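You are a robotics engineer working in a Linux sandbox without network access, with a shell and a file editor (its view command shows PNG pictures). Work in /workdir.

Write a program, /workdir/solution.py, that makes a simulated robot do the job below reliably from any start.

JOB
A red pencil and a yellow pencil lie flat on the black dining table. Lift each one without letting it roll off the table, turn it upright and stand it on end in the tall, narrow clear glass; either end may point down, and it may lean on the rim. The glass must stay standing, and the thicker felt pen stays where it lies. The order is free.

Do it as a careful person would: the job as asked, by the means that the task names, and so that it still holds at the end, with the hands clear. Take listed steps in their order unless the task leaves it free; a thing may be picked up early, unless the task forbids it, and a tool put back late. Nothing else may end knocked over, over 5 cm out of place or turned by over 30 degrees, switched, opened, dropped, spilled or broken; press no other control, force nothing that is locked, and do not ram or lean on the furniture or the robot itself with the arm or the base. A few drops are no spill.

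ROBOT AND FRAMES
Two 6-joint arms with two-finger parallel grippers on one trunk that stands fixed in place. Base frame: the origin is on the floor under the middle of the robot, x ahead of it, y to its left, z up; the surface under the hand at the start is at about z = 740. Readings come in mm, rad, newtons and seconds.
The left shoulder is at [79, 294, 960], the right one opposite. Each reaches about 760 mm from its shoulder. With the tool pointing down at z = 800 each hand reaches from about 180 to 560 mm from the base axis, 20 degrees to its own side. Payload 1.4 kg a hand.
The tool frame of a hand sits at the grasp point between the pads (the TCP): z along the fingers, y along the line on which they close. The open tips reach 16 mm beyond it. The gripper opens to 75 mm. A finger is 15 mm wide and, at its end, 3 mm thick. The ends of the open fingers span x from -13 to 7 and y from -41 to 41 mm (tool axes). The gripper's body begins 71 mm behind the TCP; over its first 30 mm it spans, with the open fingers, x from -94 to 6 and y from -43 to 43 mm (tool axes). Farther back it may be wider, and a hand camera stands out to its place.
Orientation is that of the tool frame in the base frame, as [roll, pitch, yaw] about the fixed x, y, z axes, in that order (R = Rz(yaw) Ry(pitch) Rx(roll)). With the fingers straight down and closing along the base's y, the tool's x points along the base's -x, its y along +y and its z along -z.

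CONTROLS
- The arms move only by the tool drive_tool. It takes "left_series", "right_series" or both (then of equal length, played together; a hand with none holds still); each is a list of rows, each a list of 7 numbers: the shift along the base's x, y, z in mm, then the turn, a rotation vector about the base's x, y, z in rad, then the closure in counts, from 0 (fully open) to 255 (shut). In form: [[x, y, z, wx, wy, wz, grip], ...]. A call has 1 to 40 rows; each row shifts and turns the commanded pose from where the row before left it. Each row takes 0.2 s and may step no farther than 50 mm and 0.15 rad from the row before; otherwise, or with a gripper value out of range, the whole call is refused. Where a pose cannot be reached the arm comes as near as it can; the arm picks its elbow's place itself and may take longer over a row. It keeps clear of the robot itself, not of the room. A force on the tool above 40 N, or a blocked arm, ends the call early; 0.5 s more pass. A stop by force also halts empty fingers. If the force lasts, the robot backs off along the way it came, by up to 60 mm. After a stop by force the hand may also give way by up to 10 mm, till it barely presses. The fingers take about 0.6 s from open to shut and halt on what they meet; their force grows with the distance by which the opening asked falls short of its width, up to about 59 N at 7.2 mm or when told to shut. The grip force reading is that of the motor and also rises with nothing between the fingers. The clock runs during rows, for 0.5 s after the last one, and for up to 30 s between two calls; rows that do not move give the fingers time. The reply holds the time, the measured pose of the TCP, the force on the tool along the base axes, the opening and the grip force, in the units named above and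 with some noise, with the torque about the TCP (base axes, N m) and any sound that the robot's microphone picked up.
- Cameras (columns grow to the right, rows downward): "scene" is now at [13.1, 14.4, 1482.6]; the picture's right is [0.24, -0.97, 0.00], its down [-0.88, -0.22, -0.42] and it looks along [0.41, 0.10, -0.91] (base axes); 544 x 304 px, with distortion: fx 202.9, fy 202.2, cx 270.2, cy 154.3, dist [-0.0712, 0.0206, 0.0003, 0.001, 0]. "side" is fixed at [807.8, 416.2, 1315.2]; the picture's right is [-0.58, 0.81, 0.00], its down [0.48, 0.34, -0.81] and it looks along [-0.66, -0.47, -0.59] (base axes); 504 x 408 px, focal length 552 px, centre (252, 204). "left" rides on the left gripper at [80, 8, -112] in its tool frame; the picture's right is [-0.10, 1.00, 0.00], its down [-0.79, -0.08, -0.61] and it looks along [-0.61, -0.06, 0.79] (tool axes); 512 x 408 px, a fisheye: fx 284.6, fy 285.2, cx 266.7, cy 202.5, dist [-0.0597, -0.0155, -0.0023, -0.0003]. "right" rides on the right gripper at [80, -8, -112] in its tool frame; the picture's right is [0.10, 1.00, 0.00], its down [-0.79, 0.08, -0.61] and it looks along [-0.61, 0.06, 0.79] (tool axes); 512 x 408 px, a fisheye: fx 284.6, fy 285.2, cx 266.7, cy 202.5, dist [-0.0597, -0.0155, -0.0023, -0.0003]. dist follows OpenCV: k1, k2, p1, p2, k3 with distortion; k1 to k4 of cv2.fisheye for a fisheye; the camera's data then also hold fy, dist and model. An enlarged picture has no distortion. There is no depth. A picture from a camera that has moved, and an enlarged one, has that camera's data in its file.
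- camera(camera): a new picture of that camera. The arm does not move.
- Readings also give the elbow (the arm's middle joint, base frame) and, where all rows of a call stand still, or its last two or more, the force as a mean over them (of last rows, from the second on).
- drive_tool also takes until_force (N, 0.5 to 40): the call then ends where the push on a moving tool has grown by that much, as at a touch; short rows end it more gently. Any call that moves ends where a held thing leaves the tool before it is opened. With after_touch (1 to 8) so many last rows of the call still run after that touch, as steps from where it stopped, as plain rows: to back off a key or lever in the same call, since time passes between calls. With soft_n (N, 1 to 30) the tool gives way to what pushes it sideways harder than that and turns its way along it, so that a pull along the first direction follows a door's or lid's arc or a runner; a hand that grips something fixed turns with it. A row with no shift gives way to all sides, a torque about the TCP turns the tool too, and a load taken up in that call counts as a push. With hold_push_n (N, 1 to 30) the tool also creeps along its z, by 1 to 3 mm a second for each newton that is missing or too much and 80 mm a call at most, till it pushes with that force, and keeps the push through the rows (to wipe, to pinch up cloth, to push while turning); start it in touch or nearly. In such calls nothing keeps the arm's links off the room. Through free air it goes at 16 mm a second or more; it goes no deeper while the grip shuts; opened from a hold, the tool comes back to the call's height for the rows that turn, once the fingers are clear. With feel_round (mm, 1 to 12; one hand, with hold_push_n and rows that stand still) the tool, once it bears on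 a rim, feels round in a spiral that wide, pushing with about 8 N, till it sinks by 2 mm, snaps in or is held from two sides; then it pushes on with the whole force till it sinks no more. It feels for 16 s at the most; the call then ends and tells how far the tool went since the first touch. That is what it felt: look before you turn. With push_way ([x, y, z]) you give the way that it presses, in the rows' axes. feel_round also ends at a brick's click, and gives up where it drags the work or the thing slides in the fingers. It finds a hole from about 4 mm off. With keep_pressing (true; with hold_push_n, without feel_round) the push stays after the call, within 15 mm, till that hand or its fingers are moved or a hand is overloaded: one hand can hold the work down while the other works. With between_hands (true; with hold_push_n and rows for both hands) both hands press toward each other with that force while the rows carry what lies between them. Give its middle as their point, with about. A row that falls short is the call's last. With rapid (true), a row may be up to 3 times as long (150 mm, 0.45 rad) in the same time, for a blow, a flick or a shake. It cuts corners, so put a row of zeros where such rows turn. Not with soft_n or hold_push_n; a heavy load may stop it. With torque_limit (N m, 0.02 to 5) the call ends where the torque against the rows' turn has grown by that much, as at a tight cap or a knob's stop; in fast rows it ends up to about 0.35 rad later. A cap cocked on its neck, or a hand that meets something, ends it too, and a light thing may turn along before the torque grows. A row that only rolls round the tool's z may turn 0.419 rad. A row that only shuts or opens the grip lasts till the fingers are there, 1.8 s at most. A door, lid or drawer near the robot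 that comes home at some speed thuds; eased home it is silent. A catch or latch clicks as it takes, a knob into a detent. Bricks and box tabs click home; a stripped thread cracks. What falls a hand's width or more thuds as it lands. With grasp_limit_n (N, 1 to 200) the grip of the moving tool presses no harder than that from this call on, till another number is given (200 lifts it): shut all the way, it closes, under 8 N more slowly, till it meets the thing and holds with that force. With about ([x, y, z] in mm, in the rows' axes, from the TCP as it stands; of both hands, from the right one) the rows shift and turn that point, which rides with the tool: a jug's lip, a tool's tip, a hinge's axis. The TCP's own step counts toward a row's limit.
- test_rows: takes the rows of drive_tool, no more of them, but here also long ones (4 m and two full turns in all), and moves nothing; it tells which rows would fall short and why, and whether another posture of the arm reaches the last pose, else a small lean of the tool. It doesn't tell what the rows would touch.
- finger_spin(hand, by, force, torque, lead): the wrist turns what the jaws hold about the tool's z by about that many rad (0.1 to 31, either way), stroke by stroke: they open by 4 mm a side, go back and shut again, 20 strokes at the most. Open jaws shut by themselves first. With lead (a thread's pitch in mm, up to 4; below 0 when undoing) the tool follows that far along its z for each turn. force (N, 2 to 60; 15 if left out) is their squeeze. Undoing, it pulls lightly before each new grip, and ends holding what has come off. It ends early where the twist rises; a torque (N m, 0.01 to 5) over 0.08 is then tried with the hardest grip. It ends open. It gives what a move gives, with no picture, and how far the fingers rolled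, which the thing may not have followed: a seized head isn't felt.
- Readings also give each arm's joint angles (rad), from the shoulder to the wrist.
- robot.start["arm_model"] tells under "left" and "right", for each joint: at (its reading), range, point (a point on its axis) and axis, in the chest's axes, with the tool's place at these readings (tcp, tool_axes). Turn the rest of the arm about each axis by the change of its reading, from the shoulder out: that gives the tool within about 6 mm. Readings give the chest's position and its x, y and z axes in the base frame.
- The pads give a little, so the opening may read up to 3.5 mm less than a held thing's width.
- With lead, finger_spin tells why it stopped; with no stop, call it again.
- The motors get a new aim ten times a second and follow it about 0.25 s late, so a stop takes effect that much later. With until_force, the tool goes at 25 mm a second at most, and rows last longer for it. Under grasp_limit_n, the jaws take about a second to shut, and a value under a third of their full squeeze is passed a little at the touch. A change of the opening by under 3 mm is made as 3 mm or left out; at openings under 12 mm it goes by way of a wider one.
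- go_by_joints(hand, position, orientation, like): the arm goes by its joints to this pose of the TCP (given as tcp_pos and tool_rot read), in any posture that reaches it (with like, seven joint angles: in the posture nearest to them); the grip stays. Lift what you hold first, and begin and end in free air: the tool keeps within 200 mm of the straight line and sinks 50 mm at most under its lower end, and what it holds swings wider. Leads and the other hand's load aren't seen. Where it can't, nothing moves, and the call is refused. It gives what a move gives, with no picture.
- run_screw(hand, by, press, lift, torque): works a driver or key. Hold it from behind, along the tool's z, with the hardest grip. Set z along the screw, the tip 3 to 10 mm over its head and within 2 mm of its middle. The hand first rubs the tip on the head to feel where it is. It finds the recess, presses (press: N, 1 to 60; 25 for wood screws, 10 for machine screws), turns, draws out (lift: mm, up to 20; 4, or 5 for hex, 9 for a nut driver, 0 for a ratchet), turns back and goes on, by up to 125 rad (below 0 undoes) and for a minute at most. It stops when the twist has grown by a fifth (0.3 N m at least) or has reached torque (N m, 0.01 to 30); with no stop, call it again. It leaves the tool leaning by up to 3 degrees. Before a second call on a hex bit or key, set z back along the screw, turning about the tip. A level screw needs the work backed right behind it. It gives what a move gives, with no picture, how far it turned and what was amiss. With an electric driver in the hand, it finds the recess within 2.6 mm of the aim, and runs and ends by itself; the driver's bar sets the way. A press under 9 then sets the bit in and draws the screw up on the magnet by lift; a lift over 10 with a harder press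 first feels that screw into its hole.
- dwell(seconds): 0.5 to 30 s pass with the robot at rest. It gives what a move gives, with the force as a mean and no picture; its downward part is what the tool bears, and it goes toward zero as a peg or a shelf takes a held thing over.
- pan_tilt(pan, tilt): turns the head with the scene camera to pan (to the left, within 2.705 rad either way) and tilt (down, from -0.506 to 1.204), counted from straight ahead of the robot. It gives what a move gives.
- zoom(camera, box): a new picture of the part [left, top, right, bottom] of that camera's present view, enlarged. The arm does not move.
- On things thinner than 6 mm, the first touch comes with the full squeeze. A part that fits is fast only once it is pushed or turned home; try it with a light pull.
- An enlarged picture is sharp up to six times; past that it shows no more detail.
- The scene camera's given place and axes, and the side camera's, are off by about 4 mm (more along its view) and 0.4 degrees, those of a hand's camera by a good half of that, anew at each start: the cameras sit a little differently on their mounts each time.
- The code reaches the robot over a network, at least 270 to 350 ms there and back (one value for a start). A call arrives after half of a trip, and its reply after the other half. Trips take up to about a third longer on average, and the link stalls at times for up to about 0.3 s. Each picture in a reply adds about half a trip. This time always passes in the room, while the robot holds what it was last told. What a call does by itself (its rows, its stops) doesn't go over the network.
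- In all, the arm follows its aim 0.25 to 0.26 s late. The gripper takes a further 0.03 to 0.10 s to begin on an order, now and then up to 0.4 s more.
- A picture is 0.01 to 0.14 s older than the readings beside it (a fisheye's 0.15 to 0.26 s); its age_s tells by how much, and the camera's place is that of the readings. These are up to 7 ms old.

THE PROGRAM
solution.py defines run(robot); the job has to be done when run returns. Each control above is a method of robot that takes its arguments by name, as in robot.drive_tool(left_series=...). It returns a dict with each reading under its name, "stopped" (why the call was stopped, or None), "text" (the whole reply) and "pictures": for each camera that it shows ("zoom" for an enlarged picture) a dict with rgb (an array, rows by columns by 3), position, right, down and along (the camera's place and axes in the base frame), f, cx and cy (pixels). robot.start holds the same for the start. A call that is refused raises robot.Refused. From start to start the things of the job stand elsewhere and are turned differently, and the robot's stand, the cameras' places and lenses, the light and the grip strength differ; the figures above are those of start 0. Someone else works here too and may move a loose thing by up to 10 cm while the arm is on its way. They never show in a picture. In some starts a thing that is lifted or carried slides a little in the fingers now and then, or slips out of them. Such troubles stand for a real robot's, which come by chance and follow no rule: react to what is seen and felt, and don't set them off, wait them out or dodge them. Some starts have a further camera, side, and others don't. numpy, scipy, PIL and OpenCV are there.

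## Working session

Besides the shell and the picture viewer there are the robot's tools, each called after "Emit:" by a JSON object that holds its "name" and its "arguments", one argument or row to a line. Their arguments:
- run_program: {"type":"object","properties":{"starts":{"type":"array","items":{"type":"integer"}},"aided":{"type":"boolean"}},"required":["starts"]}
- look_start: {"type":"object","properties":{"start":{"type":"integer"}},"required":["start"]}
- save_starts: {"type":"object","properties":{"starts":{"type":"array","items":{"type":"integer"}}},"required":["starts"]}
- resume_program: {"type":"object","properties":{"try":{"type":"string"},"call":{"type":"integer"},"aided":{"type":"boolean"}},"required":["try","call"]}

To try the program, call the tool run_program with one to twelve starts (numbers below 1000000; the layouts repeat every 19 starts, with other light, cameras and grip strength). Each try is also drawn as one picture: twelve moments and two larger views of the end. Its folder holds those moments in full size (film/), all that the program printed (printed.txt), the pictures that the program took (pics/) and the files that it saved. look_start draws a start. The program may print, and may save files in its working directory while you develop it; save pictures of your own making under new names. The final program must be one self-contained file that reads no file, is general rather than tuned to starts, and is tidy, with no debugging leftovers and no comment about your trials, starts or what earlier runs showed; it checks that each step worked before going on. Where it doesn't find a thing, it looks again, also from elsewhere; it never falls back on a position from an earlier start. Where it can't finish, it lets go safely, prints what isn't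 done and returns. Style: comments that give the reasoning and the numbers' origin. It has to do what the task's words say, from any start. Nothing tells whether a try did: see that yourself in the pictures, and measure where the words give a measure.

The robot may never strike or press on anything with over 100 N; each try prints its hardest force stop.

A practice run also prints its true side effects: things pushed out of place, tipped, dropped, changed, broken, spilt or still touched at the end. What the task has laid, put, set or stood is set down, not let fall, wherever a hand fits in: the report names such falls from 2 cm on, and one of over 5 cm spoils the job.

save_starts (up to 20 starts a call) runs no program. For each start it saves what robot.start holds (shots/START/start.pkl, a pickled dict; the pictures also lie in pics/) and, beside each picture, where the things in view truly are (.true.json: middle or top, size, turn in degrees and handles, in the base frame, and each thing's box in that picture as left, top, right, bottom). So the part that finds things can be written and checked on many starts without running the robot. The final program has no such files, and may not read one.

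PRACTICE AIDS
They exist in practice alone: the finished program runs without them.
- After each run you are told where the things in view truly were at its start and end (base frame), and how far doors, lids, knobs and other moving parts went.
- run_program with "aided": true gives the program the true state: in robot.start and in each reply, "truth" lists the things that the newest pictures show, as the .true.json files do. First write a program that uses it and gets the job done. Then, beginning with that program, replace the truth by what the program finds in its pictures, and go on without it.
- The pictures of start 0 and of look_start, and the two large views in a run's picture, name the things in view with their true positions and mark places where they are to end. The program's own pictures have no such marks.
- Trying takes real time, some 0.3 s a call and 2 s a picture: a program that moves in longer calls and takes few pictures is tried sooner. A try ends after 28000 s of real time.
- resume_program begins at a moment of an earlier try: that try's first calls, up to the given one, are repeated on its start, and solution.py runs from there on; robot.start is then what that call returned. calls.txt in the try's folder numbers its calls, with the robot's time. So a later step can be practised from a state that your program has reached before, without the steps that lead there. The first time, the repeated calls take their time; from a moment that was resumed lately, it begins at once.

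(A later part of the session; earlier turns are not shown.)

View /workdir/runs/009_start128/film.png

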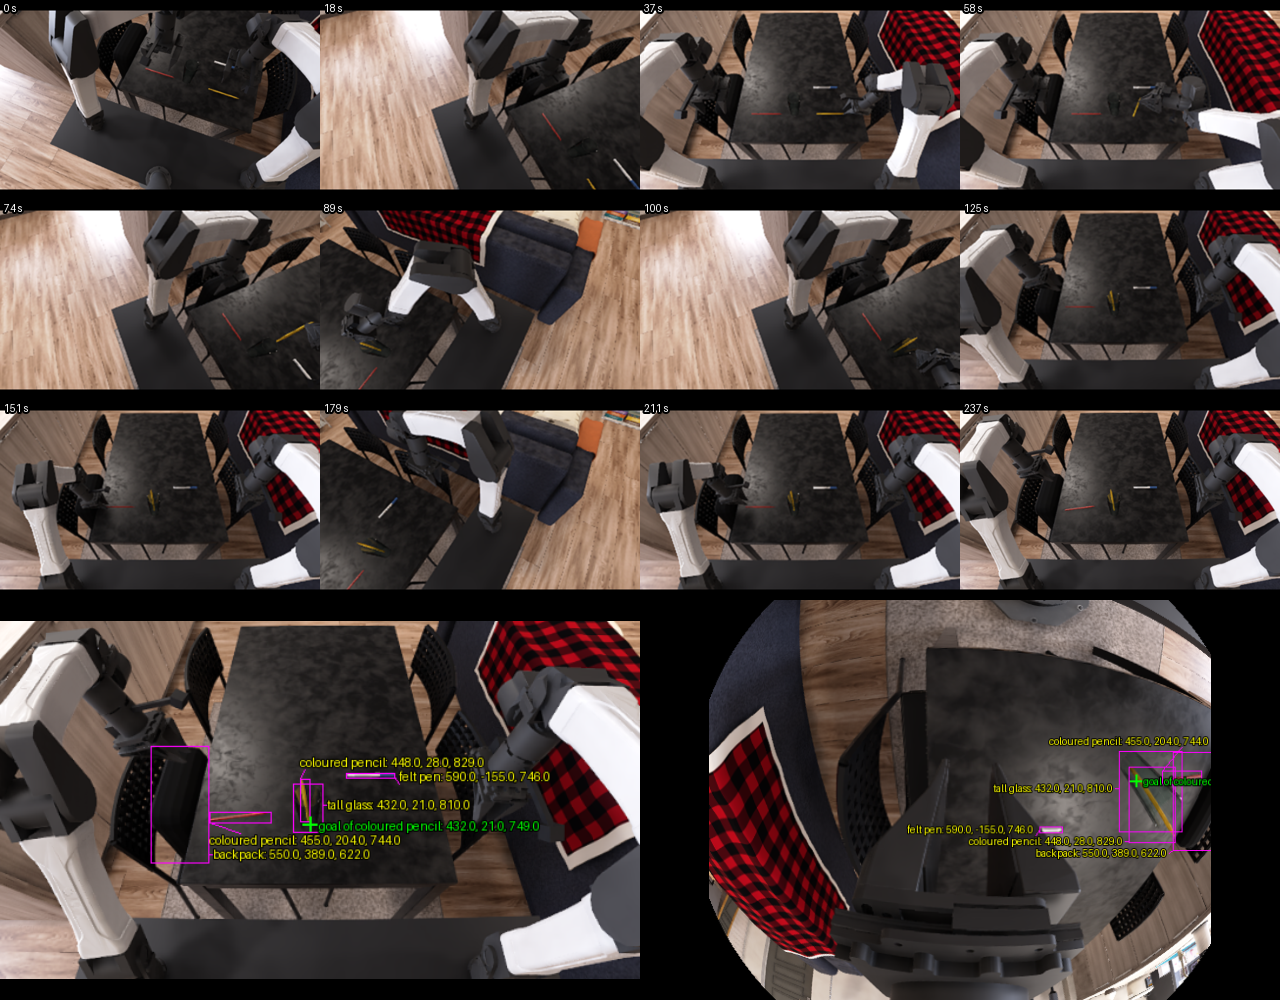

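```bash
cd /workdir; python dev/tr.py '009_start126' 10 215 260 | cut -c1-300
```

```text
11 zoom calibrate [420 215 744]y-90t0 [ 420 -125  744]y-90t0
12 zoom calibrate.look_at_glass [420 215 744]y-90t0 [ 420 -125  744]y-90t0
14 zoom calibrate.look_at_glass [420 215 744]y-90t0 [ 420 -125  744]y-90t0
15 zoom take_stock.look_at_glass [420 215 744]y-90t0 [ 420 -125  744]y-90t0
17 zoom take_stock.look_at_glass [420 215 744]y-90t0 [ 420 -125  744]y-90t0
19 zoom take_stock.overviews [420 215 744]y-90t0 [ 420 -125  744]y-90t0
20 zoom take_stock.on_table [420 215 744]y-90t0 [ 420 -125  744]y-90t0
21 zoom take_stock.on_table [420 215 744]y-90t0 [ 420 -125  744]y-90t0
22 test choose_grasp.reaches right hand would fall short: row 1, 2, 14 (row 1: joint 4 at its end (1 is at the shoulder); short by 158.0 mm and 0.925 rad; another posture of the arm reaches the last pose)
23 test choose_grasp.reaches right hand would fall short: row 1, 2, 14, 15 (row 1: joint 4 at its end (1 is at the shoulder); short by 158.0 mm and 0.925 rad; another posture of the arm reaches the last pose)
24 test choose_grasp.reaches right hand would fall short: row 1, 2, 14 (row 1: joint 4 at its end (1 is at the shoulder); short by 158.0 mm and 0.925 rad; another posture of the arm reaches the last pose)
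25 test choose_grasp.reaches right hand would fall short: row 1, 2, 14, 15 (row 1: joint 4 at its end (1 is at the shoulder); short by 158.0 mm and 0.925 rad; another posture of the arm reaches the last pose)
26 test choose_grasp.reaches right hand would fall short: row 1, 2, 3, 4, 5, 6, 7, 8, 9, 14 (row 1: joint 4 at its end (1 is at the shoulder); short by 158.0 mm and 0.925 rad; another posture of the arm reaches the last pose)
27 test choose_grasp.reaches right hand would fall short: row 1, 2, 3, 4, 5, 6, 7, 8, 9, 10, 11, 12, 13, 14, 15 (row 1: joint 4 at its end (1 is at the shoulder); short by 158.0 mm and 0.925 rad; another posture of the arm reaches the last pose)
28 test choose_grasp.reaches right hand would fall short: row 14 (row 14: the arm is stretched; short by 7.0 mm and 0.0 rad; another posture of the arm reaches the last pose)
29 test choose_grasp.reaches left hand would fall short: row 1, 2, 3, 5, 6, 7, 8 (row 1: joint 6 at its end (1 is at the shoulder); short by 29.0 mm and 0.122 rad; another posture of the arm reaches the last pose)
30 test choose_grasp.reaches left hand would fall short: row 1, 2, 3, 4, 5, 6, 7, 8 (row 1: joint 6 at its end (1 is at the shoulder); short by 29.0 mm and 0.122 rad; another posture of the arm reaches the last pose)
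31 test choose_grasp.reaches right hand would fall short: row 14, 15 (row 14: the arm is stretched; short by 86.0 mm and 0.035 rad; another posture of the arm reaches the last pose)
32 test choose_grasp.reaches right hand would fall short: row 14 (row 14: the arm is stretched; short by 7.0 mm and 0.0 rad; another posture of the arm reaches the last pose)
33 test choose_grasp.reaches left hand would fall short: row 1, 2, 3, 4, 5, 6, 7, 8, 9, 10 (row 1: joint 6 at its end (1 is at the shoulder); short by 29.0 mm and 0.122 rad; another posture of the arm reaches the last pose)
34 test choose_grasp.reaches right hand would fall short: row 14, 15 (row 14: the arm is stretched; short by 85.0 mm and 0.035 rad; another posture of the arm reaches the last pose)
35 test choose_grasp.reaches left hand would fall short: row 1, 2, 3, 4, 5, 6, 7, 8, 9 (row 1: joint 6 at its end (1 is at the shoulder); short by 29.0 mm and 0.122 rad; another posture of the arm reaches the last pose)
36 test choose_grasp.reaches right hand would fall short: row 5, 6, 7, 8, 14 (row 5: joint 4 at its end (1 is at the shoulder); short by 15.0 mm and 0.122 rad; another posture of the arm reaches the last pose)
37 test choose_grasp.reaches left hand would fall short: row 1, 2, 3, 4, 5, 6, 7 (row 1: joint 4 at its end (1 is at the shoulder); short by 346.0 mm and 1.117 rad; another posture of the arm reaches the last pose)
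38 test choose_grasp.reaches right hand would fall short: row 5, 6, 7, 8, 14, 15 (row 5: joint 4 at its end (1 is at the shoulder); short by 23.0 mm and 0.209 rad; another posture of the arm reaches the last pose)
39 test choose_grasp.reaches left hand would fall short: row 1, 2, 3, 4, 5, 6, 7 (row 1: joint 4 at its end (1 is at the shoulder); short by 346.0 mm and 1.117 rad; another posture of the arm reaches the last pose)
40 test choose_grasp.reaches left hand would fall short: row 1, 2, 3, 4, 5, 6, 7 (row 1: joint 4 at its end (1 is at the shoulder); short by 346.0 mm and 1.117 rad; another posture of the arm reaches the last pose)
41 test choose_grasp.reaches left hand would fall short: row 1, 2, 3, 4, 5, 6, 7, 8 (row 1: joint 4 at its end (1 is at the shoulder); short by 346.0 mm and 1.117 rad; another posture of the arm reaches the last pose)
42 test choose_grasp.reaches left hand would fall short: row 1, 2, 3, 4, 5, 6, 7, 8, 9 (row 1: joint 4 at its end (1 is at the shoulder); short by 346.0 mm and 1.117 rad; another posture of the arm reaches the last pose)
43 test choose_grasp.reaches left hand would fall short: row 1, 2, 3, 4, 5, 6, 7 (row 1: joint 4 at its end (1 is at the shoulder); short by 346.0 mm and 1.117 rad; another posture of the arm reaches the last pose)
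44 test choose_grasp.reaches every row is in reach
45 driv pick l n21 g170 p[421.9 285.6 830.1] lag[3.  0.3 3.1] w24.5 F[-0.7  0.4  1.8] 
46 came pick.sight_lying [420 215 744]y-90t0 [ 420 -125  744]y-90t0
47 driv pick.steer l n5 g170 p[421.8 280.2 785.3] lag[3.2 2.  3.4] w24.5 F[0.5 0.3 1.2] 
48 came pick.sight_lying [420 215 744]y-90t0 [ 420 -125  744]y-90t0
49 driv pick.touch_table.steer l n3 g170 p[423.1 280.7 769.3] lag[2.8 1.6 3.6] w24.5 F[-1.1 -0.6  2. ] 
50 driv pick.touch_table l n2 g170 p[423.1 280.4 767.5] lag[2.8 1.3 4.8] w24.5 F[ 0.7 -0.2  1.1] 
51 driv pick.touch_table l n2 g170 p[423.4 280.2 764.3] lag[3.1 1.1 4.6] w24.5 F[0.5 0.5 2. ] 
52 driv pick.touch_table l n2 g170 p[422.3 280.2 760.9] lag[2.  1.1 4.2] w24.5 F[-0.5  0.2  1.1] 
53 driv pick.touch_table l n2 g170 p[422.4 280.2 759.9] lag[2.1 1.1 6.2] w24.5 F[-0.5  0.6  3.5] 
54 driv pick.touch_table l n2 g170 p[422.4 280.1 759.8] lag[2.1 1.  9.1] w24.7 F[-1.  -0.1  5.2] 
55 came pick.sight_lying [420 215 744]y-90t0 [ 420 -125  744]y-90t0
56 driv pick l n5 g255 p[420.5 278.9 761.6] lag[ 0.2 -0.2 10.9] w6.1 F[-1.6  0.   6.3] 
57 driv pick l n5 g255 p[421.8 278.  791.8] lag[-2.7 -2.1 -5.2] w6.1 F[-1.9  0.7 -3. ] 
58 driv pick l n31 g255 p[488.7 173.5 952.1] lag[ 0.9 -1.8  4.7] w6.1 F[ 0.4 -0.3  1.9] 
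60 zoom stand.hover.sight_held [498 161 897]y45t91 [ 420 -125  744]y-90t0
62 zoom stand.hover.sight_held [498 161 897]y46t91 [ 420 -125  744]y-90t0
63 driv stand.hover l n18 g255 p[ 577.9   82.1 1074. ] lag[-0.3 -0.1  4.3] w6.1 F[1.3 0.6 2.7] 
64 zoom stand.hover.sight_held [ 579   68 1018]y166t86 [ 420 -125  744]y-90t0
66 zoom stand.hover.sight_held [ 579   68 1018]y166t86 [ 420 -125  744]y-90t0
67 driv stand.insert.lower.steer l n4 g255 p[ 580.7   81.3 1054.7] lag[-0.2 -0.4  5.9] w6.1 F[ 0.2 -0.4  1.9] 
68 driv stand.insert.lower.steer l n4 g255 p[ 579.6   81.6 1031.4] lag[-1.1 -0.1  5.5] w6.1 F[-0.4  1.   2.3] 
69 driv stand.insert.lower.steer l n4 g255 p[ 581.2   80.9 1010.7] lag[-0.4 -0.6  5.3] w6.1 F[-2.5  1.2  1.4] 
70 driv stand.insert.lower.steer l n4 g255 p[580.8  81.1 991.7] lag[-0.1 -0.9  7.1] w6.1 F[ 2.  -0.9  1.8] 
71 zoom stand.insert.sight_held [581  67 935]y163t84 [ 420 -125  744]y-90t0
73 zoom stand.insert.sight_held [581  67 935]y163t84 [ 420 -125  744]y-90t0
74 driv stand.insert.lower.steer l n4 g255 p[580.7  81.7 972.6] lag[ 0.4 -1.   7.4] w6.1 F[ 1.1 -0.3  1.3] 
75 driv stand.insert.lower.steer l n4 g255 p[581.2  81.4 951.7] lag[ 1.5 -1.2  6.7] w6.1 F[0.  0.6 1. ] 
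76 driv stand.insert.lower.steer l n4 g255 p[580.   82.  930.9] lag[ 1.5 -0.9  4.7] w6.1 F[-0.8  0.8  1.8] 
77 driv stand.insert.lower.steer l n4 g255 p[579.5  81.1 914.3] lag[ 0.9 -1.4  5.5] w6.1 F[-0.2 -0.9  2.4] 
78 zoom stand.insert.sight_held [581  66 858]y162t85 [ 420 -125  744]y-90t0
80 zoom stand.insert.sight_held [581  66 858]y162t85 [ 420 -125  744]y-90t0
81 driv stand.insert.lower.steer l n4 g255 p[579.8  82.6 896.3] lag[ 1.6 -1.5  6. ] w6.1 F[ 0.2 -0.3  2.3] 
82 driv stand.insert.lower.steer l n3 g255 p[578.3  82.6 885.9] lag[ 0.9 -1.6  6.4] w6.1 F[-1.  -0.5  2.5] 
83 driv stand l n4 g180 p[578.3  83.2 885.2] lag[ 0.9 -1.   5.7] w22.0 F[0.4 0.7 0.8] 
84 driv stand l n9 g180 p[548.6 124.3 910. ] lag[ 1.4 -2.2 -2.7] w22.0 F[ 3.5 -1.3 -1.8] 
85 driv park l n3 g180 p[547.  125.9 991.8] lag[-0.2 -0.6 -8.2] w22.0 F[-1.3 -0.4 -3.1] 
86 driv park l n13 g180 p[ 303.4  295.8 1000.1] lag[ 3.4 -4.2  0.1] w22.0 F[ 1.3 -1.  -0.1] 
87 zoom take_stock.look_at_glass [584  67 829]y167t82 [ 420 -125  744]y-90t0
89 zoom take_stock.look_at_glass [584  67 829]y167t82 [ 420 -125  744]y-90t0
91 zoom take_stock.overviews [584  67 829]y167t82 [ 420 -125  744]y-90t0
92 zoom take_stock.on_table [584  67 829]y167t82 [ 420 -125  744]y-90t0
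93 test choose_grasp.reaches right hand would fall short: row 1, 2 (row 1: joint 4 at its end (1 is at the shoulder); short by 158.0 mm and 0.925 rad; another posture of the arm reaches the last pose)
94 test choose_grasp.reaches right hand would fall short: row 1, 2, 14, 15 (row 1: joint 4 at its end (1 is at the shoulder); short by 158.0 mm and 0.925 rad; another posture of the arm reaches the last pose)
95 test choose_grasp.reaches right hand would fall short: row 1, 2 (row 1: joint 4 at its end (1 is at the shoulder); short by 158.0 mm and 0.925 rad; another posture of the arm reaches the last pose)
96 test choose_grasp.reaches right hand would fall short: row 1, 2, 14, 15 (row 1: joint 4 at its end (1 is at the shoulder); short by 158.0 mm and 0.925 rad; another posture of the arm reaches the last pose)
97 test choose_grasp.reaches every row is in reach
98 driv pick r n21 g170 p[ 421.6 -183.   830.6] lag[ 2.2 -0.5  3.6] w24.5 F[ 0.7 -1.3  2.2] 
99 came pick.sight_lying [584  67 829]y167t82 [ 420 -125  744]y-90t0
100 driv pick.steer r n5 g170 p[ 422.2 -182.   787.1] lag[ 2.5 -0.4  5.7] w24.5 F[-1.  -0.9  3.7] 
101 came pick.sight_lying [584  67 829]y167t82 [ 420 -125  744]y-90t0
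102 driv pick.touch_table.steer r n3 g170 p[ 422.8 -182.4  769.6] lag[ 2.5 -0.9  6.2] w24.5 F[0.6 0.2 1.9] 
103 driv pick.touch_table r n2 g170 p[ 421.6 -182.5  764.9] lag[ 1.3 -1.   4.5] w24.5 F[-0.4 -0.2  1.9] 
104 driv pick.touch_table r n2 g170 p[ 422.7 -182.7  762.4] lag[ 2.4 -1.2  5. ] w24.5 F[-0.2  0.2  2.5] 
105 driv pick.touch_table r n2 g170 p[ 422.5 -182.3  759.7] lag[ 2.2 -0.8  5.3] w24.5 F[-0.6  0.4  1.6] 
106 driv pick.touch_table r n2 g170 p[ 422.8 -182.2  757.6] lag[ 2.5 -0.7  6.2] w24.5 F[ 0.2 -0.7  3.1] 
107 driv pick.touch_table r n2 g170 p[ 422.9 -182.5  757.4] lag[ 2.6 -1.   9. ] w24.5 F[-0.3 -0.3  5.2] 
108 driv pick.touch_table r n2 g170 p[ 422.9 -182.4  757.1] lag[ 2.6 -0.9 11.7] w24.7 F[-4.2 -0.8  6.9] 
109 came pick.sight_lying [584  67 829]y167t82 [ 420 -125  744]y-90t0
110 driv pick r n5 g255 p[ 423.4 -181.5  756.9] lag[ 3.1 -0.  11.5] w6.7 F[-3.3 -0.5  5.9] 
111 driv pick r n6 g255 p[ 419.2 -183.2  790.7] lag[-4.4 -0.8 -6.3] w6.7 F[-0.4 -0.1 -2.7] 
112 driv pick r n31 g255 p[513.1 -46.6 939.1] lag[-3.1 -1.2 -0.7] w6.7 F[-2.8 -0.3  1.3] 
114 zoom stand.hover.sight_held [584  67 829]y167t82 [522 -34 881]y143t89
116 zoom stand.hover.sight_held [584  67 829]y167t82 [522 -34 881]y143t89
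117 driv stand.hover r n19 g255 p[ 559.7   68.4 1066.4] lag[ 1.9 -1.6 -9.5] w6.7 F[6.1 3.1 1.6] 
118 zoom stand.hover.sight_held [584  67 829]y167t82 [ 564   79 1003]y55t85
120 zoom stand.hover.sight_held [584  67 829]y167t82 [ 564   79 1003]y55t85
121 driv stand.insert.lower.steer r n4 g255 p[ 556.7   69.9 1047.6] lag[  2.1  -2.1 -10.9] w6.7 F[6.4 3.2 1.5] 
122 driv stand.insert.lower.steer r n3 g255 p[ 555.6   70.2 1033.2] lag[ 1.3 -2.3 -9.5] w6.7 F[5.7 1.7 0.9] 
123 driv stand.insert.lower.steer r n4 g255 p[ 556.7   71.5 1025. ] lag[ 1.6 -1.1  0.9] w6.7 F[2.3 0.5 0.8] 
124 driv stand r n7 g255 p[ 556.2   70.1 1083.8] lag[ 1.1 -2.5 -2.9] w6.7 F[-4.4 -1.5 -2.8] 
125 zoom stand.hover.sight_held [584  67 829]y167t82 [ 563   83 1022]y72t87
127 zoom stand.hover.sight_held [584  67 829]y167t82 [ 563   83 1022]y72t87
128 driv stand.hover r n6 g255 p[ 557.7   69.6 1063. ] lag[  0.4  -0.4 -13.9] w6.7 F[7.6 5.  1.7] 
129 zoom stand.hover.sight_held [584  67 829]y167t82 [560  81 999]y48t85
131 zoom stand.hover.sight_held [584  67 829]y167t82 [ 560   81 1000]y48t85
132 driv stand.insert.lower.steer r n4 g255 p[ 558.2   69.6 1043.5] lag[ -0.2   0.4 -11.4] w6.7 F[6.3 1.8 1.2] 
133 driv stand.insert.lower.steer r n5 g255 p[ 558.6   69.4 1023.7] lag[-0.3  1.1 -7. ] w6.7 F[3.6 2.9 0.9] 
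134 driv stand.insert.lower.steer r n5 g255 p[ 557.8   69.  1006. ] lag[-1.2  1.4  1.7] w6.7 F[2.  2.4 1.6] 
135 driv stand r n8 g255 p[ 557.7   67.7 1083.8] lag[-1.3  0.1 -2.2] w6.7 F[-4.4 -1.7 -2.4] 
136 zoom stand.hover.sight_held [584  67 829]y167t82 [ 562   82 1022]y67t87
138 zoom stand.hover.sight_held [584  67 829]y167t82 [ 562   82 1022]y68t87
139 driv stand.hover r n6 g255 p[ 559.6   67.6 1062.1] lag[  0.8   0.  -14.8] w6.7 F[6.7 4.2 2.1] 
140 zoom stand.hover.sight_held [584  67 829]y167t82 [562  80 999]y50t85
142 zoom stand.hover.sight_held [584  67 829]y167t82 [562  80 999]y50t85
143 driv stand.insert.lower.steer r n4 g255 p[ 558.6   67.9 1044. ] lag[  0.    0.4 -11. ] w6.7 F[7.4 2.4 0.8] 
144 driv stand.insert.lower.steer r n5 g255 p[ 558.8   67.7 1025.4] lag[-0.5  0.7 -4.1] w6.7 F[ 2.   2.  -0.5] 
145 driv stand r n7 g255 p[ 558.1   65.5 1091.4] lag[-1.2 -1.5  0.1] w6.7 F[-8.9 -4.1 -5.1] 
146 driv lay_back r n13 g255 p[ 518.6  -45.9 1124.7] lag[ 2.3  0.1 -5.3] w6.7 F[5.  1.  2.7] 
147 driv lay_back r n40 g255 p[ 422.1 -183.7  792.4] lag[-1.5 -1.3 -4.6] w6.7 F[ 7.   0.4 -2.5] 
148 driv lay_back r n1 g255 p[ 422.4 -183.6  792.5] lag[-1.2 -1.2 -4.5] w6.7 F[ 3.6  0.  -1.5] 
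149 driv lay_back r n3 g255 p[ 426.6 -183.2  788.2] lag[ 3.  -0.8  3.2] w6.7 F[-0.1  0.   1.3] 
150 driv lay_back.touch_table.steer r n3 g255 p[ 423.8 -183.3  769.5] lag[ 3.1 -1.7  3.7] w6.7 F[-1.  -0.7  2.1] 
151 driv lay_back.touch_table r n2 g255 p[ 423.3 -183.1  766.5] lag[ 2.6 -1.5  3.7] w6.7 F[-0.3 -0.4  1.3] 
152 driv lay_back.touch_table r n2 g255 p[ 423.4 -182.9  762.7] lag[ 2.7 -1.3  2.9] w6.7 F[1.2 0.4 2.5] 
153 driv lay_back.touch_table r n2 g255 p[ 423.  -183.4  760.8] lag[ 2.3 -1.8  4. ] w6.7 F[ 0.6 -0.2  2.2] 
154 driv lay_back.touch_table r n2 g255 p[ 422.9 -183.2  758.3] lag[ 2.2 -1.6  4.5] w6.7 F[1.2 0.8 1.9] 
155 driv lay_back.touch_table r n2 g255 p[ 422.5 -182.8  757.5] lag[ 1.8 -1.2  6.7] w6.7 F[-0.4 -0.1  2.8] 
156 driv lay_back.touch_table r n2 g255 p[ 423.  -182.2  757.4] lag[ 2.3 -0.6  9.6] w6.5 F[-2.  -1.2  5.6] 
157 driv lay_back r n2 g170 p[ 427.1 -181.6  757.8] lag[ 6.4  0.  10. ] w24.5 F[-1.5  0.3  4.9] 
158 driv park r n9 g170 p[ 422.1 -182.9  993.6] lag[ 1.4 -1.3 -6.4] w24.5 F[-0.8  0.1 -1.9] 
159 driv park r n14 g170 p[ 300.6 -299.8  999.5] lag[ 0.6  0.2 -0.5] w24.5 F[ 4.4 -0.1  2.6] 
160 zoom take_stock.look_at_glass [584  67 829]y167t82 [ 419 -123  744]y-90t0
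162 zoom take_stock.look_at_glass [584  67 829]y167t82 [ 419 -123  744]y-90t0
164 zoom take_stock.overviews [584  67 829]y167t82 [ 419 -123  744]y-90t0
165 zoom take_stock.on_table [584  67 829]y167t82 [ 419 -123  744]y-90t0
166 test choose_grasp.reaches right hand would fall short: row 1, 2 (row 1: joint 4 at its end (1 is at the shoulder); short by 159.0 mm and 0.925 rad; another posture of the arm reaches the last pose)
167 test choose_grasp.reaches right hand would fall short: row 1, 2, 14, 15 (row 1: joint 4 at its end (1 is at the shoulder); short by 159.0 mm and 0.925 rad; another posture of the arm reaches the last pose)
168 test choose_grasp.reaches right hand would fall short: row 1, 2 (row 1: joint 4 at its end (1 is at the shoulder); short by 159.0 mm and 0.925 rad; another posture of the arm reaches the last pose)
169 test choose_grasp.reaches right hand would fall short: row 1, 2, 14, 15 (row 1: joint 4 at its end (1 is at the shoulder); short by 159.0 mm and 0.925 rad; another posture of the arm reaches the last pose)
170 test choose_grasp.reaches right hand would fall short: row 1, 2, 3, 4, 5, 6, 7, 8, 9 (row 1: joint 4 at its end (1 is at the shoulder); short by 159.0 mm and 0.925 rad; another posture of the arm reaches the last pose)
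171 test choose_grasp.reaches right hand would fall short: row 1, 2, 3, 4, 5, 6, 7, 8, 9, 10, 11, 12, 14, 15 (row 1: joint 4 at its end (1 is at the shoulder); short by 159.0 mm and 0.925 rad; another posture of the arm reaches the last pose)
172 test choose_grasp.reaches left hand would fall short: row 1, 2, 3, 5, 6, 7, 8 (row 1: joint 6 at its end (1 is at the shoulder); short by 28.0 mm and 0.122 rad; another posture of the arm reaches the last pose)
173 test choose_grasp.reaches left hand would fall short: row 1, 2, 3, 4, 5, 6, 7, 8, 9, 10 (row 1: joint 6 at its end (1 is at the shoulder); short by 28.0 mm and 0.122 rad; another posture of the arm reaches the last pose)
174 test choose_grasp.reaches every row is in reach
175 driv pick r n21 g170 p[ 420.6 -183.8  833.3] lag[ 1.9 -3.4  6.3] w24.5 F[ 0.6 -0.4  1.6] 
176 came pick.sight_lying [584  67 829]y167t82 [ 419 -123  744]y-90t0
177 driv pick.steer r n6 g170 p[ 422.6 -178.5  782.7] lag[ 3.1 -1.9  4. ] w24.5 F[-2.3 -1.4  1.7] 
178 came pick.sight_lying [584  67 829]y167t82 [ 419 -123  744]y-90t0
179 driv pick.touch_table.steer r n3 g170 p[ 420.6 -179.1  767. ] lag[ 1.6 -0.7  1.9] w24.5 F[1.9 0.2 0.9] 
180 driv pick.touch_table r n2 g170 p[ 422.  -179.7  766.3] lag[ 3.  -1.3  4.2] w24.5 F[-0.2 -0.1  1.3] 
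181 driv pick.touch_table r n2 g170 p[ 422.2 -179.7  763.3] lag[ 3.2 -1.3  4.2] w24.5 F[-0.1  0.7  1.3] 
182 driv pick.touch_table r n2 g170 p[ 421.2 -180.   760. ] lag[ 2.2 -1.6  3.9] w24.5 F[ 0.6 -0.4  1.7] 
183 driv pick.touch_table r n2 g170 p[ 421.3 -179.8  757.8] lag[ 2.3 -1.4  4.7] w24.5 F[-1.   0.9  2.3] 
184 driv pick.touch_table r n2 g170 p[ 421.3 -180.   757.6] lag[ 2.3 -1.6  7.5] w24.5 F[-2.8  0.5  5. ] 
185 came pick.sight_lying [584  67 829]y167t82 [ 419 -123  744]y-90t0
186 driv pick r n5 g255 p[ 422.2 -179.2  757.5] lag[ 3.2 -0.8  7.4] w6.8 F[-1.5 -0.5  3.9] 
187 driv pick r n5 g255 p[ 421.1 -180.6  790.5] lag[-2.2 -0.5 -6.5] w6.8 F[ 0.9  0.2 -2.4] 
188 driv pick r n31 g255 p[ 459.9 -162.9  830.1] lag[ -56.6 -116.5 -107.9] w0.0 F[-0.1 -1.1 -0.9] stopped in row 5 (right hand): the held thing left the tool; the comma
189 driv lay_back r n2 g170 p[ 460.4 -163.4  830.2] lag[ 0.5 -0.5  0.1] w25.1 F[ 1.8  0.1 -0.2] 
190 driv park r n6 g170 p[ 458.7 -160.8  990.4] lag[-1.2  2.1 -9.6] w25.1 F[ 0.4 -0.8  0.5] 
191 driv park r n11 g170 p[ 299.3 -297.3  989.4] lag[ -0.7   2.7 -10.6] w25.1 F[ 2.6  1.  -0.8] 
193 zoom take_stock.look_at_glass [584  67 829]y167t82 [ 437 -129  744]y-77t0
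195 zoom take_stock.look_at_glass [584  67 829]y167t82 [ 437 -129  744]y-77t0
197 zoom take_stock.overviews [584  67 829]y167t82 [ 437 -129  744]y-77t0
198 zoom take_stock.on_table [584  67 829]y167t82 [ 437 -129  744]y-77t0
199 test choose_grasp.reaches right hand would fall short: row 1, 2 (row 1: joint 4 at its end (1 is at the shoulder); short by 119.0 mm and 0.803 rad; another posture of the arm reaches the last pose)
200 test choose_grasp.reaches right hand would fall short: row 1, 2, 14, 15 (row 1: joint 4 at its end (1 is at the shoulder); short by 119.0 mm and 0.803 rad; another posture of the arm reaches the last pose)
201 test choose_grasp.reaches right hand would fall short: row 1, 2 (row 1: joint 4 at its end (1 is at the shoulder); short by 119.0 mm and 0.803 rad; another posture of the arm reaches the last pose)
202 test choose_grasp.reaches right hand would fall short: row 1, 2, 14, 15 (row 1: joint 4 at its end (1 is at the shoulder); short by 119.0 mm and 0.803 rad; another posture of the arm reaches the last pose)
203 test choose_grasp.reaches right hand would fall short: row 1, 2, 3, 4, 5, 6, 7, 8, 9 (row 1: joint 4 at its end (1 is at the shoulder); short by 119.0 mm and 0.803 rad; another posture of the arm reaches the last pose)
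204 test choose_grasp.reaches right hand would fall short: row 1, 2, 3, 4, 5, 6, 7, 8, 9, 10, 11, 12, 13, 14, 15 (row 1: joint 4 at its end (1 is at the shoulder); short by 119.0 mm and 0.803 rad; another posture of the arm reaches the last pose)
205 test choose_grasp.reaches left hand would fall short: row 1, 2, 3, 4, 5, 6, 7, 8 (row 1: joint 6 at its end (1 is at the shoulder); short by 67.0 mm and 0.314 rad; another posture of the arm reaches the last pose)
206 test choose_grasp.reaches left hand would fall short: row 1, 2, 3, 4, 5, 6, 7, 8, 9, 10 (row 1: joint 6 at its end (1 is at the shoulder); short by 67.0 mm and 0.314 rad; another posture of the arm reaches the last pose)
207 test choose_grasp.reaches every row is in reach
208 driv pick r n19 g170 p[ 449.9 -187.8  822.7] lag[ 0.7 -2.8 -4.3] w25.1 F[0.4 0.2 1.6] 
209 came pick.sight_lying [584  67 829]y167t82 [ 437 -129  744]y-77t0
210 driv pick.steer r n5 g170 p[ 452.6 -184.9  784.4] lag[ 1.7 -2.6 -4.9] w25.1 F[ 1.  -0.4  1.4] 
211 came pick.sight_lying [584  67 829]y167t82 [ 437 -129  744]y-77t0
212 driv pick.touch_table.steer r n3 g170 p[ 451.9 -183.7  768.4] lag[ 1.5 -2.6 -5.6] w25.1 F[ 0.7 -0.3  2.2] 
213 driv pick.touch_table r n2 g170 p[ 451.1 -183.3  764.9] lag[ 0.7 -2.2 -6.1] w25.1 F[-0.9 -0.2  1.3] 
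214 driv pick.touch_table r n2 g170 p[ 452.  -183.6  762.2] lag[ 1.6 -2.5 -5.8] w25.1 F[-3.  -0.8  1.8] 
```

```bash
cd /workdir; python dev/tr.py '009_start126' 214 290 60 | cut -c1-230; python - <<'E'
import pickle
log=pickle.load(open('/workdir/runs/009_start126/log.pkl','rb'))
for i in (112,117,121,123,128): print(i,log[i][2]['right_joint angles'],log[i][2]['right_tool_rot'])
print(log[-1][2]['text'])
E
```

```text
214 driv pick.touch_table r n2 g170 p[ 452.  -183.6  762.2] lag[ 1.6 -2.5 -5.8] w25.1 F[-3.  -0.8  1.8] 
215 driv pick.touch_table r n2 g170 p[ 452.1 -182.9  759.1] lag[ 1.7 -1.8 -5.9] w25.1 F[-0.1 -0.1  1.2] 
216 driv pick.touch_table r n2 g170 p[ 452.2 -183.   758.1] lag[ 1.8 -1.9 -3.9] w25.1 F[-2.3 -1.1  2.5] 
217 driv pick.touch_table r n2 g170 p[ 452.2 -183.   757.9] lag[ 1.8 -1.9 -1.1] w25.1 F[-2.5 -0.5  5.2] 
218 driv pick.touch_table r n2 g170 p[ 452.2 -182.9  757.7] lag[ 1.8 -1.8  1.7] w25.1 F[-1.4 -2.2  6.5] 
219 driv pick.touch_table r n2 g170 p[ 452.2 -182.8  757.6] lag[ 1.8 -1.7  4.6] w25.1 F[-3.7 -2.1  8.2] 
220 driv pick.touch_table r n2 g170 p[ 452.  -182.8  757.4] lag[ 1.6 -1.7  7.4] w25.1 F[-3.8 -1.8  8.8] 
221 driv pick.touch_table r n2 g170 p[ 452.1 -183.1  757.2] lag[ 1.7 -2.  10.2] w25.1 F[-3.2 -2.1 10.2] 
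222 came pick.sight_lying [584  67 829]y167t82 [ 437 -129  744]y-77t0
223 driv pick r n5 g255 p[ 448.4 -183.1  757. ] lag[-2. -2. 10.] w6.5 F[-3.9 -2.1  9.7] 
224 driv pick r n6 g255 p[ 447.4 -184.1  778.9] lag[ -5.   -1.3 -18.1] w6.5 F[ 6.6 -0.1 -3.5] 
225 driv pick r n31 g255 p[510.2 -46.4 925.7] lag[ -6.2  -1.  -11.8] w6.1 F[-4.8 -0.5  1.1] 
227 zoom stand.hover.sight_held [584  67 829]y167t82 [518 -32 869]y136t88
229 zoom stand.hover.sight_held [584  67 829]y167t82 [518 -32 869]y137t88
230 driv stand.hover r n19 g255 p[ 555.8   66.6 1060.8] lag[ -2.   -2.2 -13. ] w6.1 F[1.5 0.8 0.5] 
231 zoom stand.hover.sight_held [584  67 829]y167t82 [ 562   78 1000]y57t87
233 zoom stand.hover.sight_held [584  67 829]y167t82 [561  79 999]y57t87
234 driv stand.insert.lower.steer r n4 g255 p[ 557.8   62.9 1032.8] lag[ -0.9   0.1 -19.3] w6.1 F[6.  3.  0.4] 
235 driv stand.insert.lower.steer r n4 g255 p[ 556.7   61.9 1013.6] lag[ -0.6   1.3 -19.1] w6.1 F[9.1 4.9 1.5] 
236 driv stand.insert.lower.steer r n4 g255 p[555.   59.4 994.3] lag[ -2.1  -0.3 -17. ] w6.1 F[4.7 2.1 0.7] 
237 zoom stand.insert.sight_held [584  67 829]y167t82 [558  75 933]y27t89
239 zoom stand.insert.sight_held [584  67 829]y167t82 [558  75 933]y27t89
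240 driv stand.insert.lower.steer r n4 g255 p[558.   58.4 990.5] lag[-3.2 -0.7 -0.6] w6.1 F[-2.1 -0.7 -0.7] 
241 driv stand r n10 g255 p[ 559.8   59.4 1070.1] lag[ -1.4   0.3 -17.5] w6.1 F[-1.3 -1.7 -2.8] 
242 zoom stand.hover.sight_held [584  67 829]y167t82 [ 564   75 1009]y26t89
244 zoom stand.hover.sight_held [584  67 829]y167t82 [ 564   75 1010]y26t89
245 driv stand.hover r n6 g255 p[ 556.8   59.5 1053.4] lag[ -1.4   0.3 -23. ] w6.1 F[ 2.2  1.2 -0.6] 
246 zoom stand.hover.sight_held [584  67 829]y167t82 [559  74 992]y26t89
248 zoom stand.hover.sight_held [584  67 829]y167t82 [559  74 992]y26t89
249 driv stand.hover r n6 g255 p[ 554.2   66.2 1053.4] lag[ -2.4  -2.2 -23.2] w6.1 F[6.4 2.1 0.7] 
250 zoom stand.hover.sight_held [584  67 829]y167t82 [558  78 991]y41t87
252 zoom stand.hover.sight_held [584  67 829]y167t82 [558  79 992]y41t87
253 driv stand.hover r n6 g255 p[ 556.    68.  1057.7] lag[  0.6  -1.4 -19.6] w6.1 F[7.3 2.9 1.6] 
254 zoom stand.hover.sight_held [584  67 829]y167t82 [560  81 996]y47t87
256 zoom stand.hover.sight_held [584  67 829]y167t82 [560  81 996]y48t87
257 driv stand.insert.lower.steer r n5 g255 p[ 555.5   68.7 1032.1] lag[ -0.4  -1.  -20.2] w6.1 F[ 0.  -0.4 -0.9] 
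258 driv stand.insert.lower.steer r n4 g255 p[ 556.2   69.2 1017.2] lag[ -0.3  -0.1 -14.8] w6.1 F[4.5 2.1 1.6] 
259 driv stand.insert.lower.steer r n4 g255 p[ 555.2   68.1 1006.5] lag[-1.4 -0.6 -5. ] w6.1 F[1.8 0.6 1.4] 
260 driv stand r n8 g255 p[ 555.3   67.  1083.6] lag[-1.3 -1.7 -8.5] w6.1 F[-4.6 -2.6 -1.9] 
261 zoom stand.hover.sight_held [584  67 829]y167t82 [ 562   80 1023]y69t87
263 zoom stand.hover.sight_held [584  67 829]y167t82 [ 562   80 1023]y69t87
264 driv stand.hover r n5 g255 p[ 554.9   67.5 1056.2] lag[ -1.   -1.2 -19.3] w6.1 F[6.8 3.  1.8] 
265 zoom stand.hover.sight_held [584  67 829]y167t82 [559  80 994]y52t87
267 zoom stand.hover.sight_held [584  67 829]y167t82 [559  80 994]y53t87
268 driv stand.insert.lower.steer r n5 g255 p[ 557.4   68.6 1034.4] lag[  0.2  -0.9 -16.6] w6.1 F[4.7 2.8 1. ] 
269 driv stand.insert.lower.steer r n4 g255 p[ 555.7   68.3 1016.9] lag[ -0.4  -1.1 -14. ] w6.1 F[4.5 2.2 2.4] 
270 driv stand.insert.lower.steer r n4 g255 p[ 555.7   68.5 1004.9] lag[-0.9 -1.2 -5. ] w6.1 F[1.7 1.  1.9] 
271 driv stand r n8 g255 p[ 554.9   67.8 1071.6] lag[ -1.7  -1.9 -19.7] w6.1 F[-2.9 -2.1 -3.4] 
272 driv lay_back r n13 g255 p[ 516.4  -45.2 1115. ] lag[  0.1   0.3 -15. ] w6.1 F[4.8 1.6 1.6] 
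273 driv lay_back r n40 g255 p[ 447.9 -183.2  780.2] lag[ -4.5  -0.4 -16.8] w5.9 F[ 5.3  0.4 -1.8] 
274 driv lay_back r n1 g255 p[ 447.8 -183.3  780.3] lag[ -4.6  -0.5 -16.7] w5.9 F[ 4.   0.7 -1.4] 
275 driv lay_back r n3 g255 p[ 451.2 -183.5  777.3] lag[-1.2 -0.7 -7.7] w5.9 F[0.7 0.6 0.7] 
276 driv lay_back.touch_table.steer r n2 g255 p[ 450.  -183.2  769.1] lag[-3.6 -1.  -7.6] w5.9 F[-2.8 -0.4  2.5] 
277 driv lay_back.touch_table r n2 g255 p[ 450.2 -183.1  766.1] lag[-3.4 -0.9 -7.6] w5.9 F[-2.6 -0.5  1.5] 
278 driv lay_back.touch_table r n2 g255 p[ 450.4 -183.   764.4] lag[-3.2 -0.8 -6.3] w5.9 F[-3.2 -0.6  2.4] 
279 driv lay_back.touch_table r n2 g255 p[ 450.4 -183.   761.1] lag[-3.2 -0.8 -6.6] w5.9 F[-2.5 -0.3  2.1] 
280 driv lay_back.touch_table r n2 g255 p[ 450.8 -182.4  760.3] lag[-2.8 -0.2 -4.4] w5.9 F[-2.2 -0.3  3.3] 
281 driv lay_back.touch_table r n2 g255 p[ 450.9 -182.5  760.2] lag[-2.7 -0.3 -1.5] w5.9 F[-2.6 -0.5  4.2] 
282 driv lay_back.touch_table r n2 g255 p[ 450.9 -181.8  760.2] lag[-2.7  0.4  1.5] w5.9 F[-2.9  0.2  5.4] 
283 driv lay_back.touch_table r n2 g255 p[ 450.9 -180.7  759.8] lag[-2.7  1.5  4.1] w5.9 F[-4.5 -0.2  6.4] 
284 driv lay_back.touch_table r n2 g255 p[ 451.4 -180.3  759.5] lag[-2.2  1.9  6.8] w5.9 F[-5.9 -1.6  8.7] 
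285 driv lay_back.touch_table r n2 g255 p[ 451.9 -180.2  759.4] lag[-1.7  2.   9.7] w5.9 F[-5.6 -0.1  9.4] 
286 driv lay_back r n2 g170 p[ 453.9 -179.3  759. ] lag[0.3 2.9 9.3] w22.0 F[ 2.4 -0.4 -1.6] stopped in row 1 (right hand): the force on the tool passed its limit 
112 [0.284, 0.456, 0.0, 1.953, -0.428, 0.726, -0.311] [3.128, 1.302, -1.983]
117 [0.476, 0.71, 0.0, 0.969, 0.328, 0.89, -0.188] [2.873, 1.224, -2.222]
121 [0.482, 0.679, 0.0, 1.11, 0.197, 0.899, -0.173] [2.865, 1.237, -2.236]
123 [0.485, 0.667, 0.0, 1.243, 0.04, 0.901, -0.169] [2.906, 1.269, -2.197]
128 [0.48, 0.703, 0.0, 0.991, 0.314, 0.899, -0.173] [2.838, 1.217, -2.263]
t: 423.5
left_tcp_pos: [301.3, 296.9, 999.0]
left_tool_rot: [-3.136, -0.003, 3.136]
left_wrist_force: [-0.8, -0.3, 0.6]
left_mean force: [-0.34, -0.33, 0.16]
left_moment: [0.03, -0.02, 0.04]
left_gripper_width: 22.0
left_finger_force: 0.1
left_joint angles: [0.009, 0.054, 0.0, 1.695, 1.396, 1.566, 0.002]
left_elbow: [94.1, 300.0, 1224.1]
right_tcp_pos: [453.9, -179.3, 759.0]
right_tool_rot: [3.14, -0.303, 1.717]
right_wrist_force: [2.4, -0.4, -1.6]
right_mean force: [-5.35, -1.47, 9.08]
right_moment: [0.04, -0.05, 0.05]
right_gripper_width: 22.0
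right_finger_force: 0.0
right_joint angles: [0.073, 0.827, 0.0, 1.67, 0.663, 1.269, 1.496]
right_elbow: [274.1, -284.0, 1139.0]
right joints allow a turn about the tool's z of: [0.524, -3.665]
chest position: [0.0, 0.2, 960.1]
chest axes: [[1.0, 0.0, 0.0], [0.0, 1.0, 0.0], [0.0, 0.0, 1.0]]
head pan, tilt: [-0.948, 0.85]
stops so far: 1, the hardest at 40 N
stopped in row 1 (right hand): the force on the tool passed its limit at 40 N (the readings are from after the stop); the commanded pose is now the measured one
```

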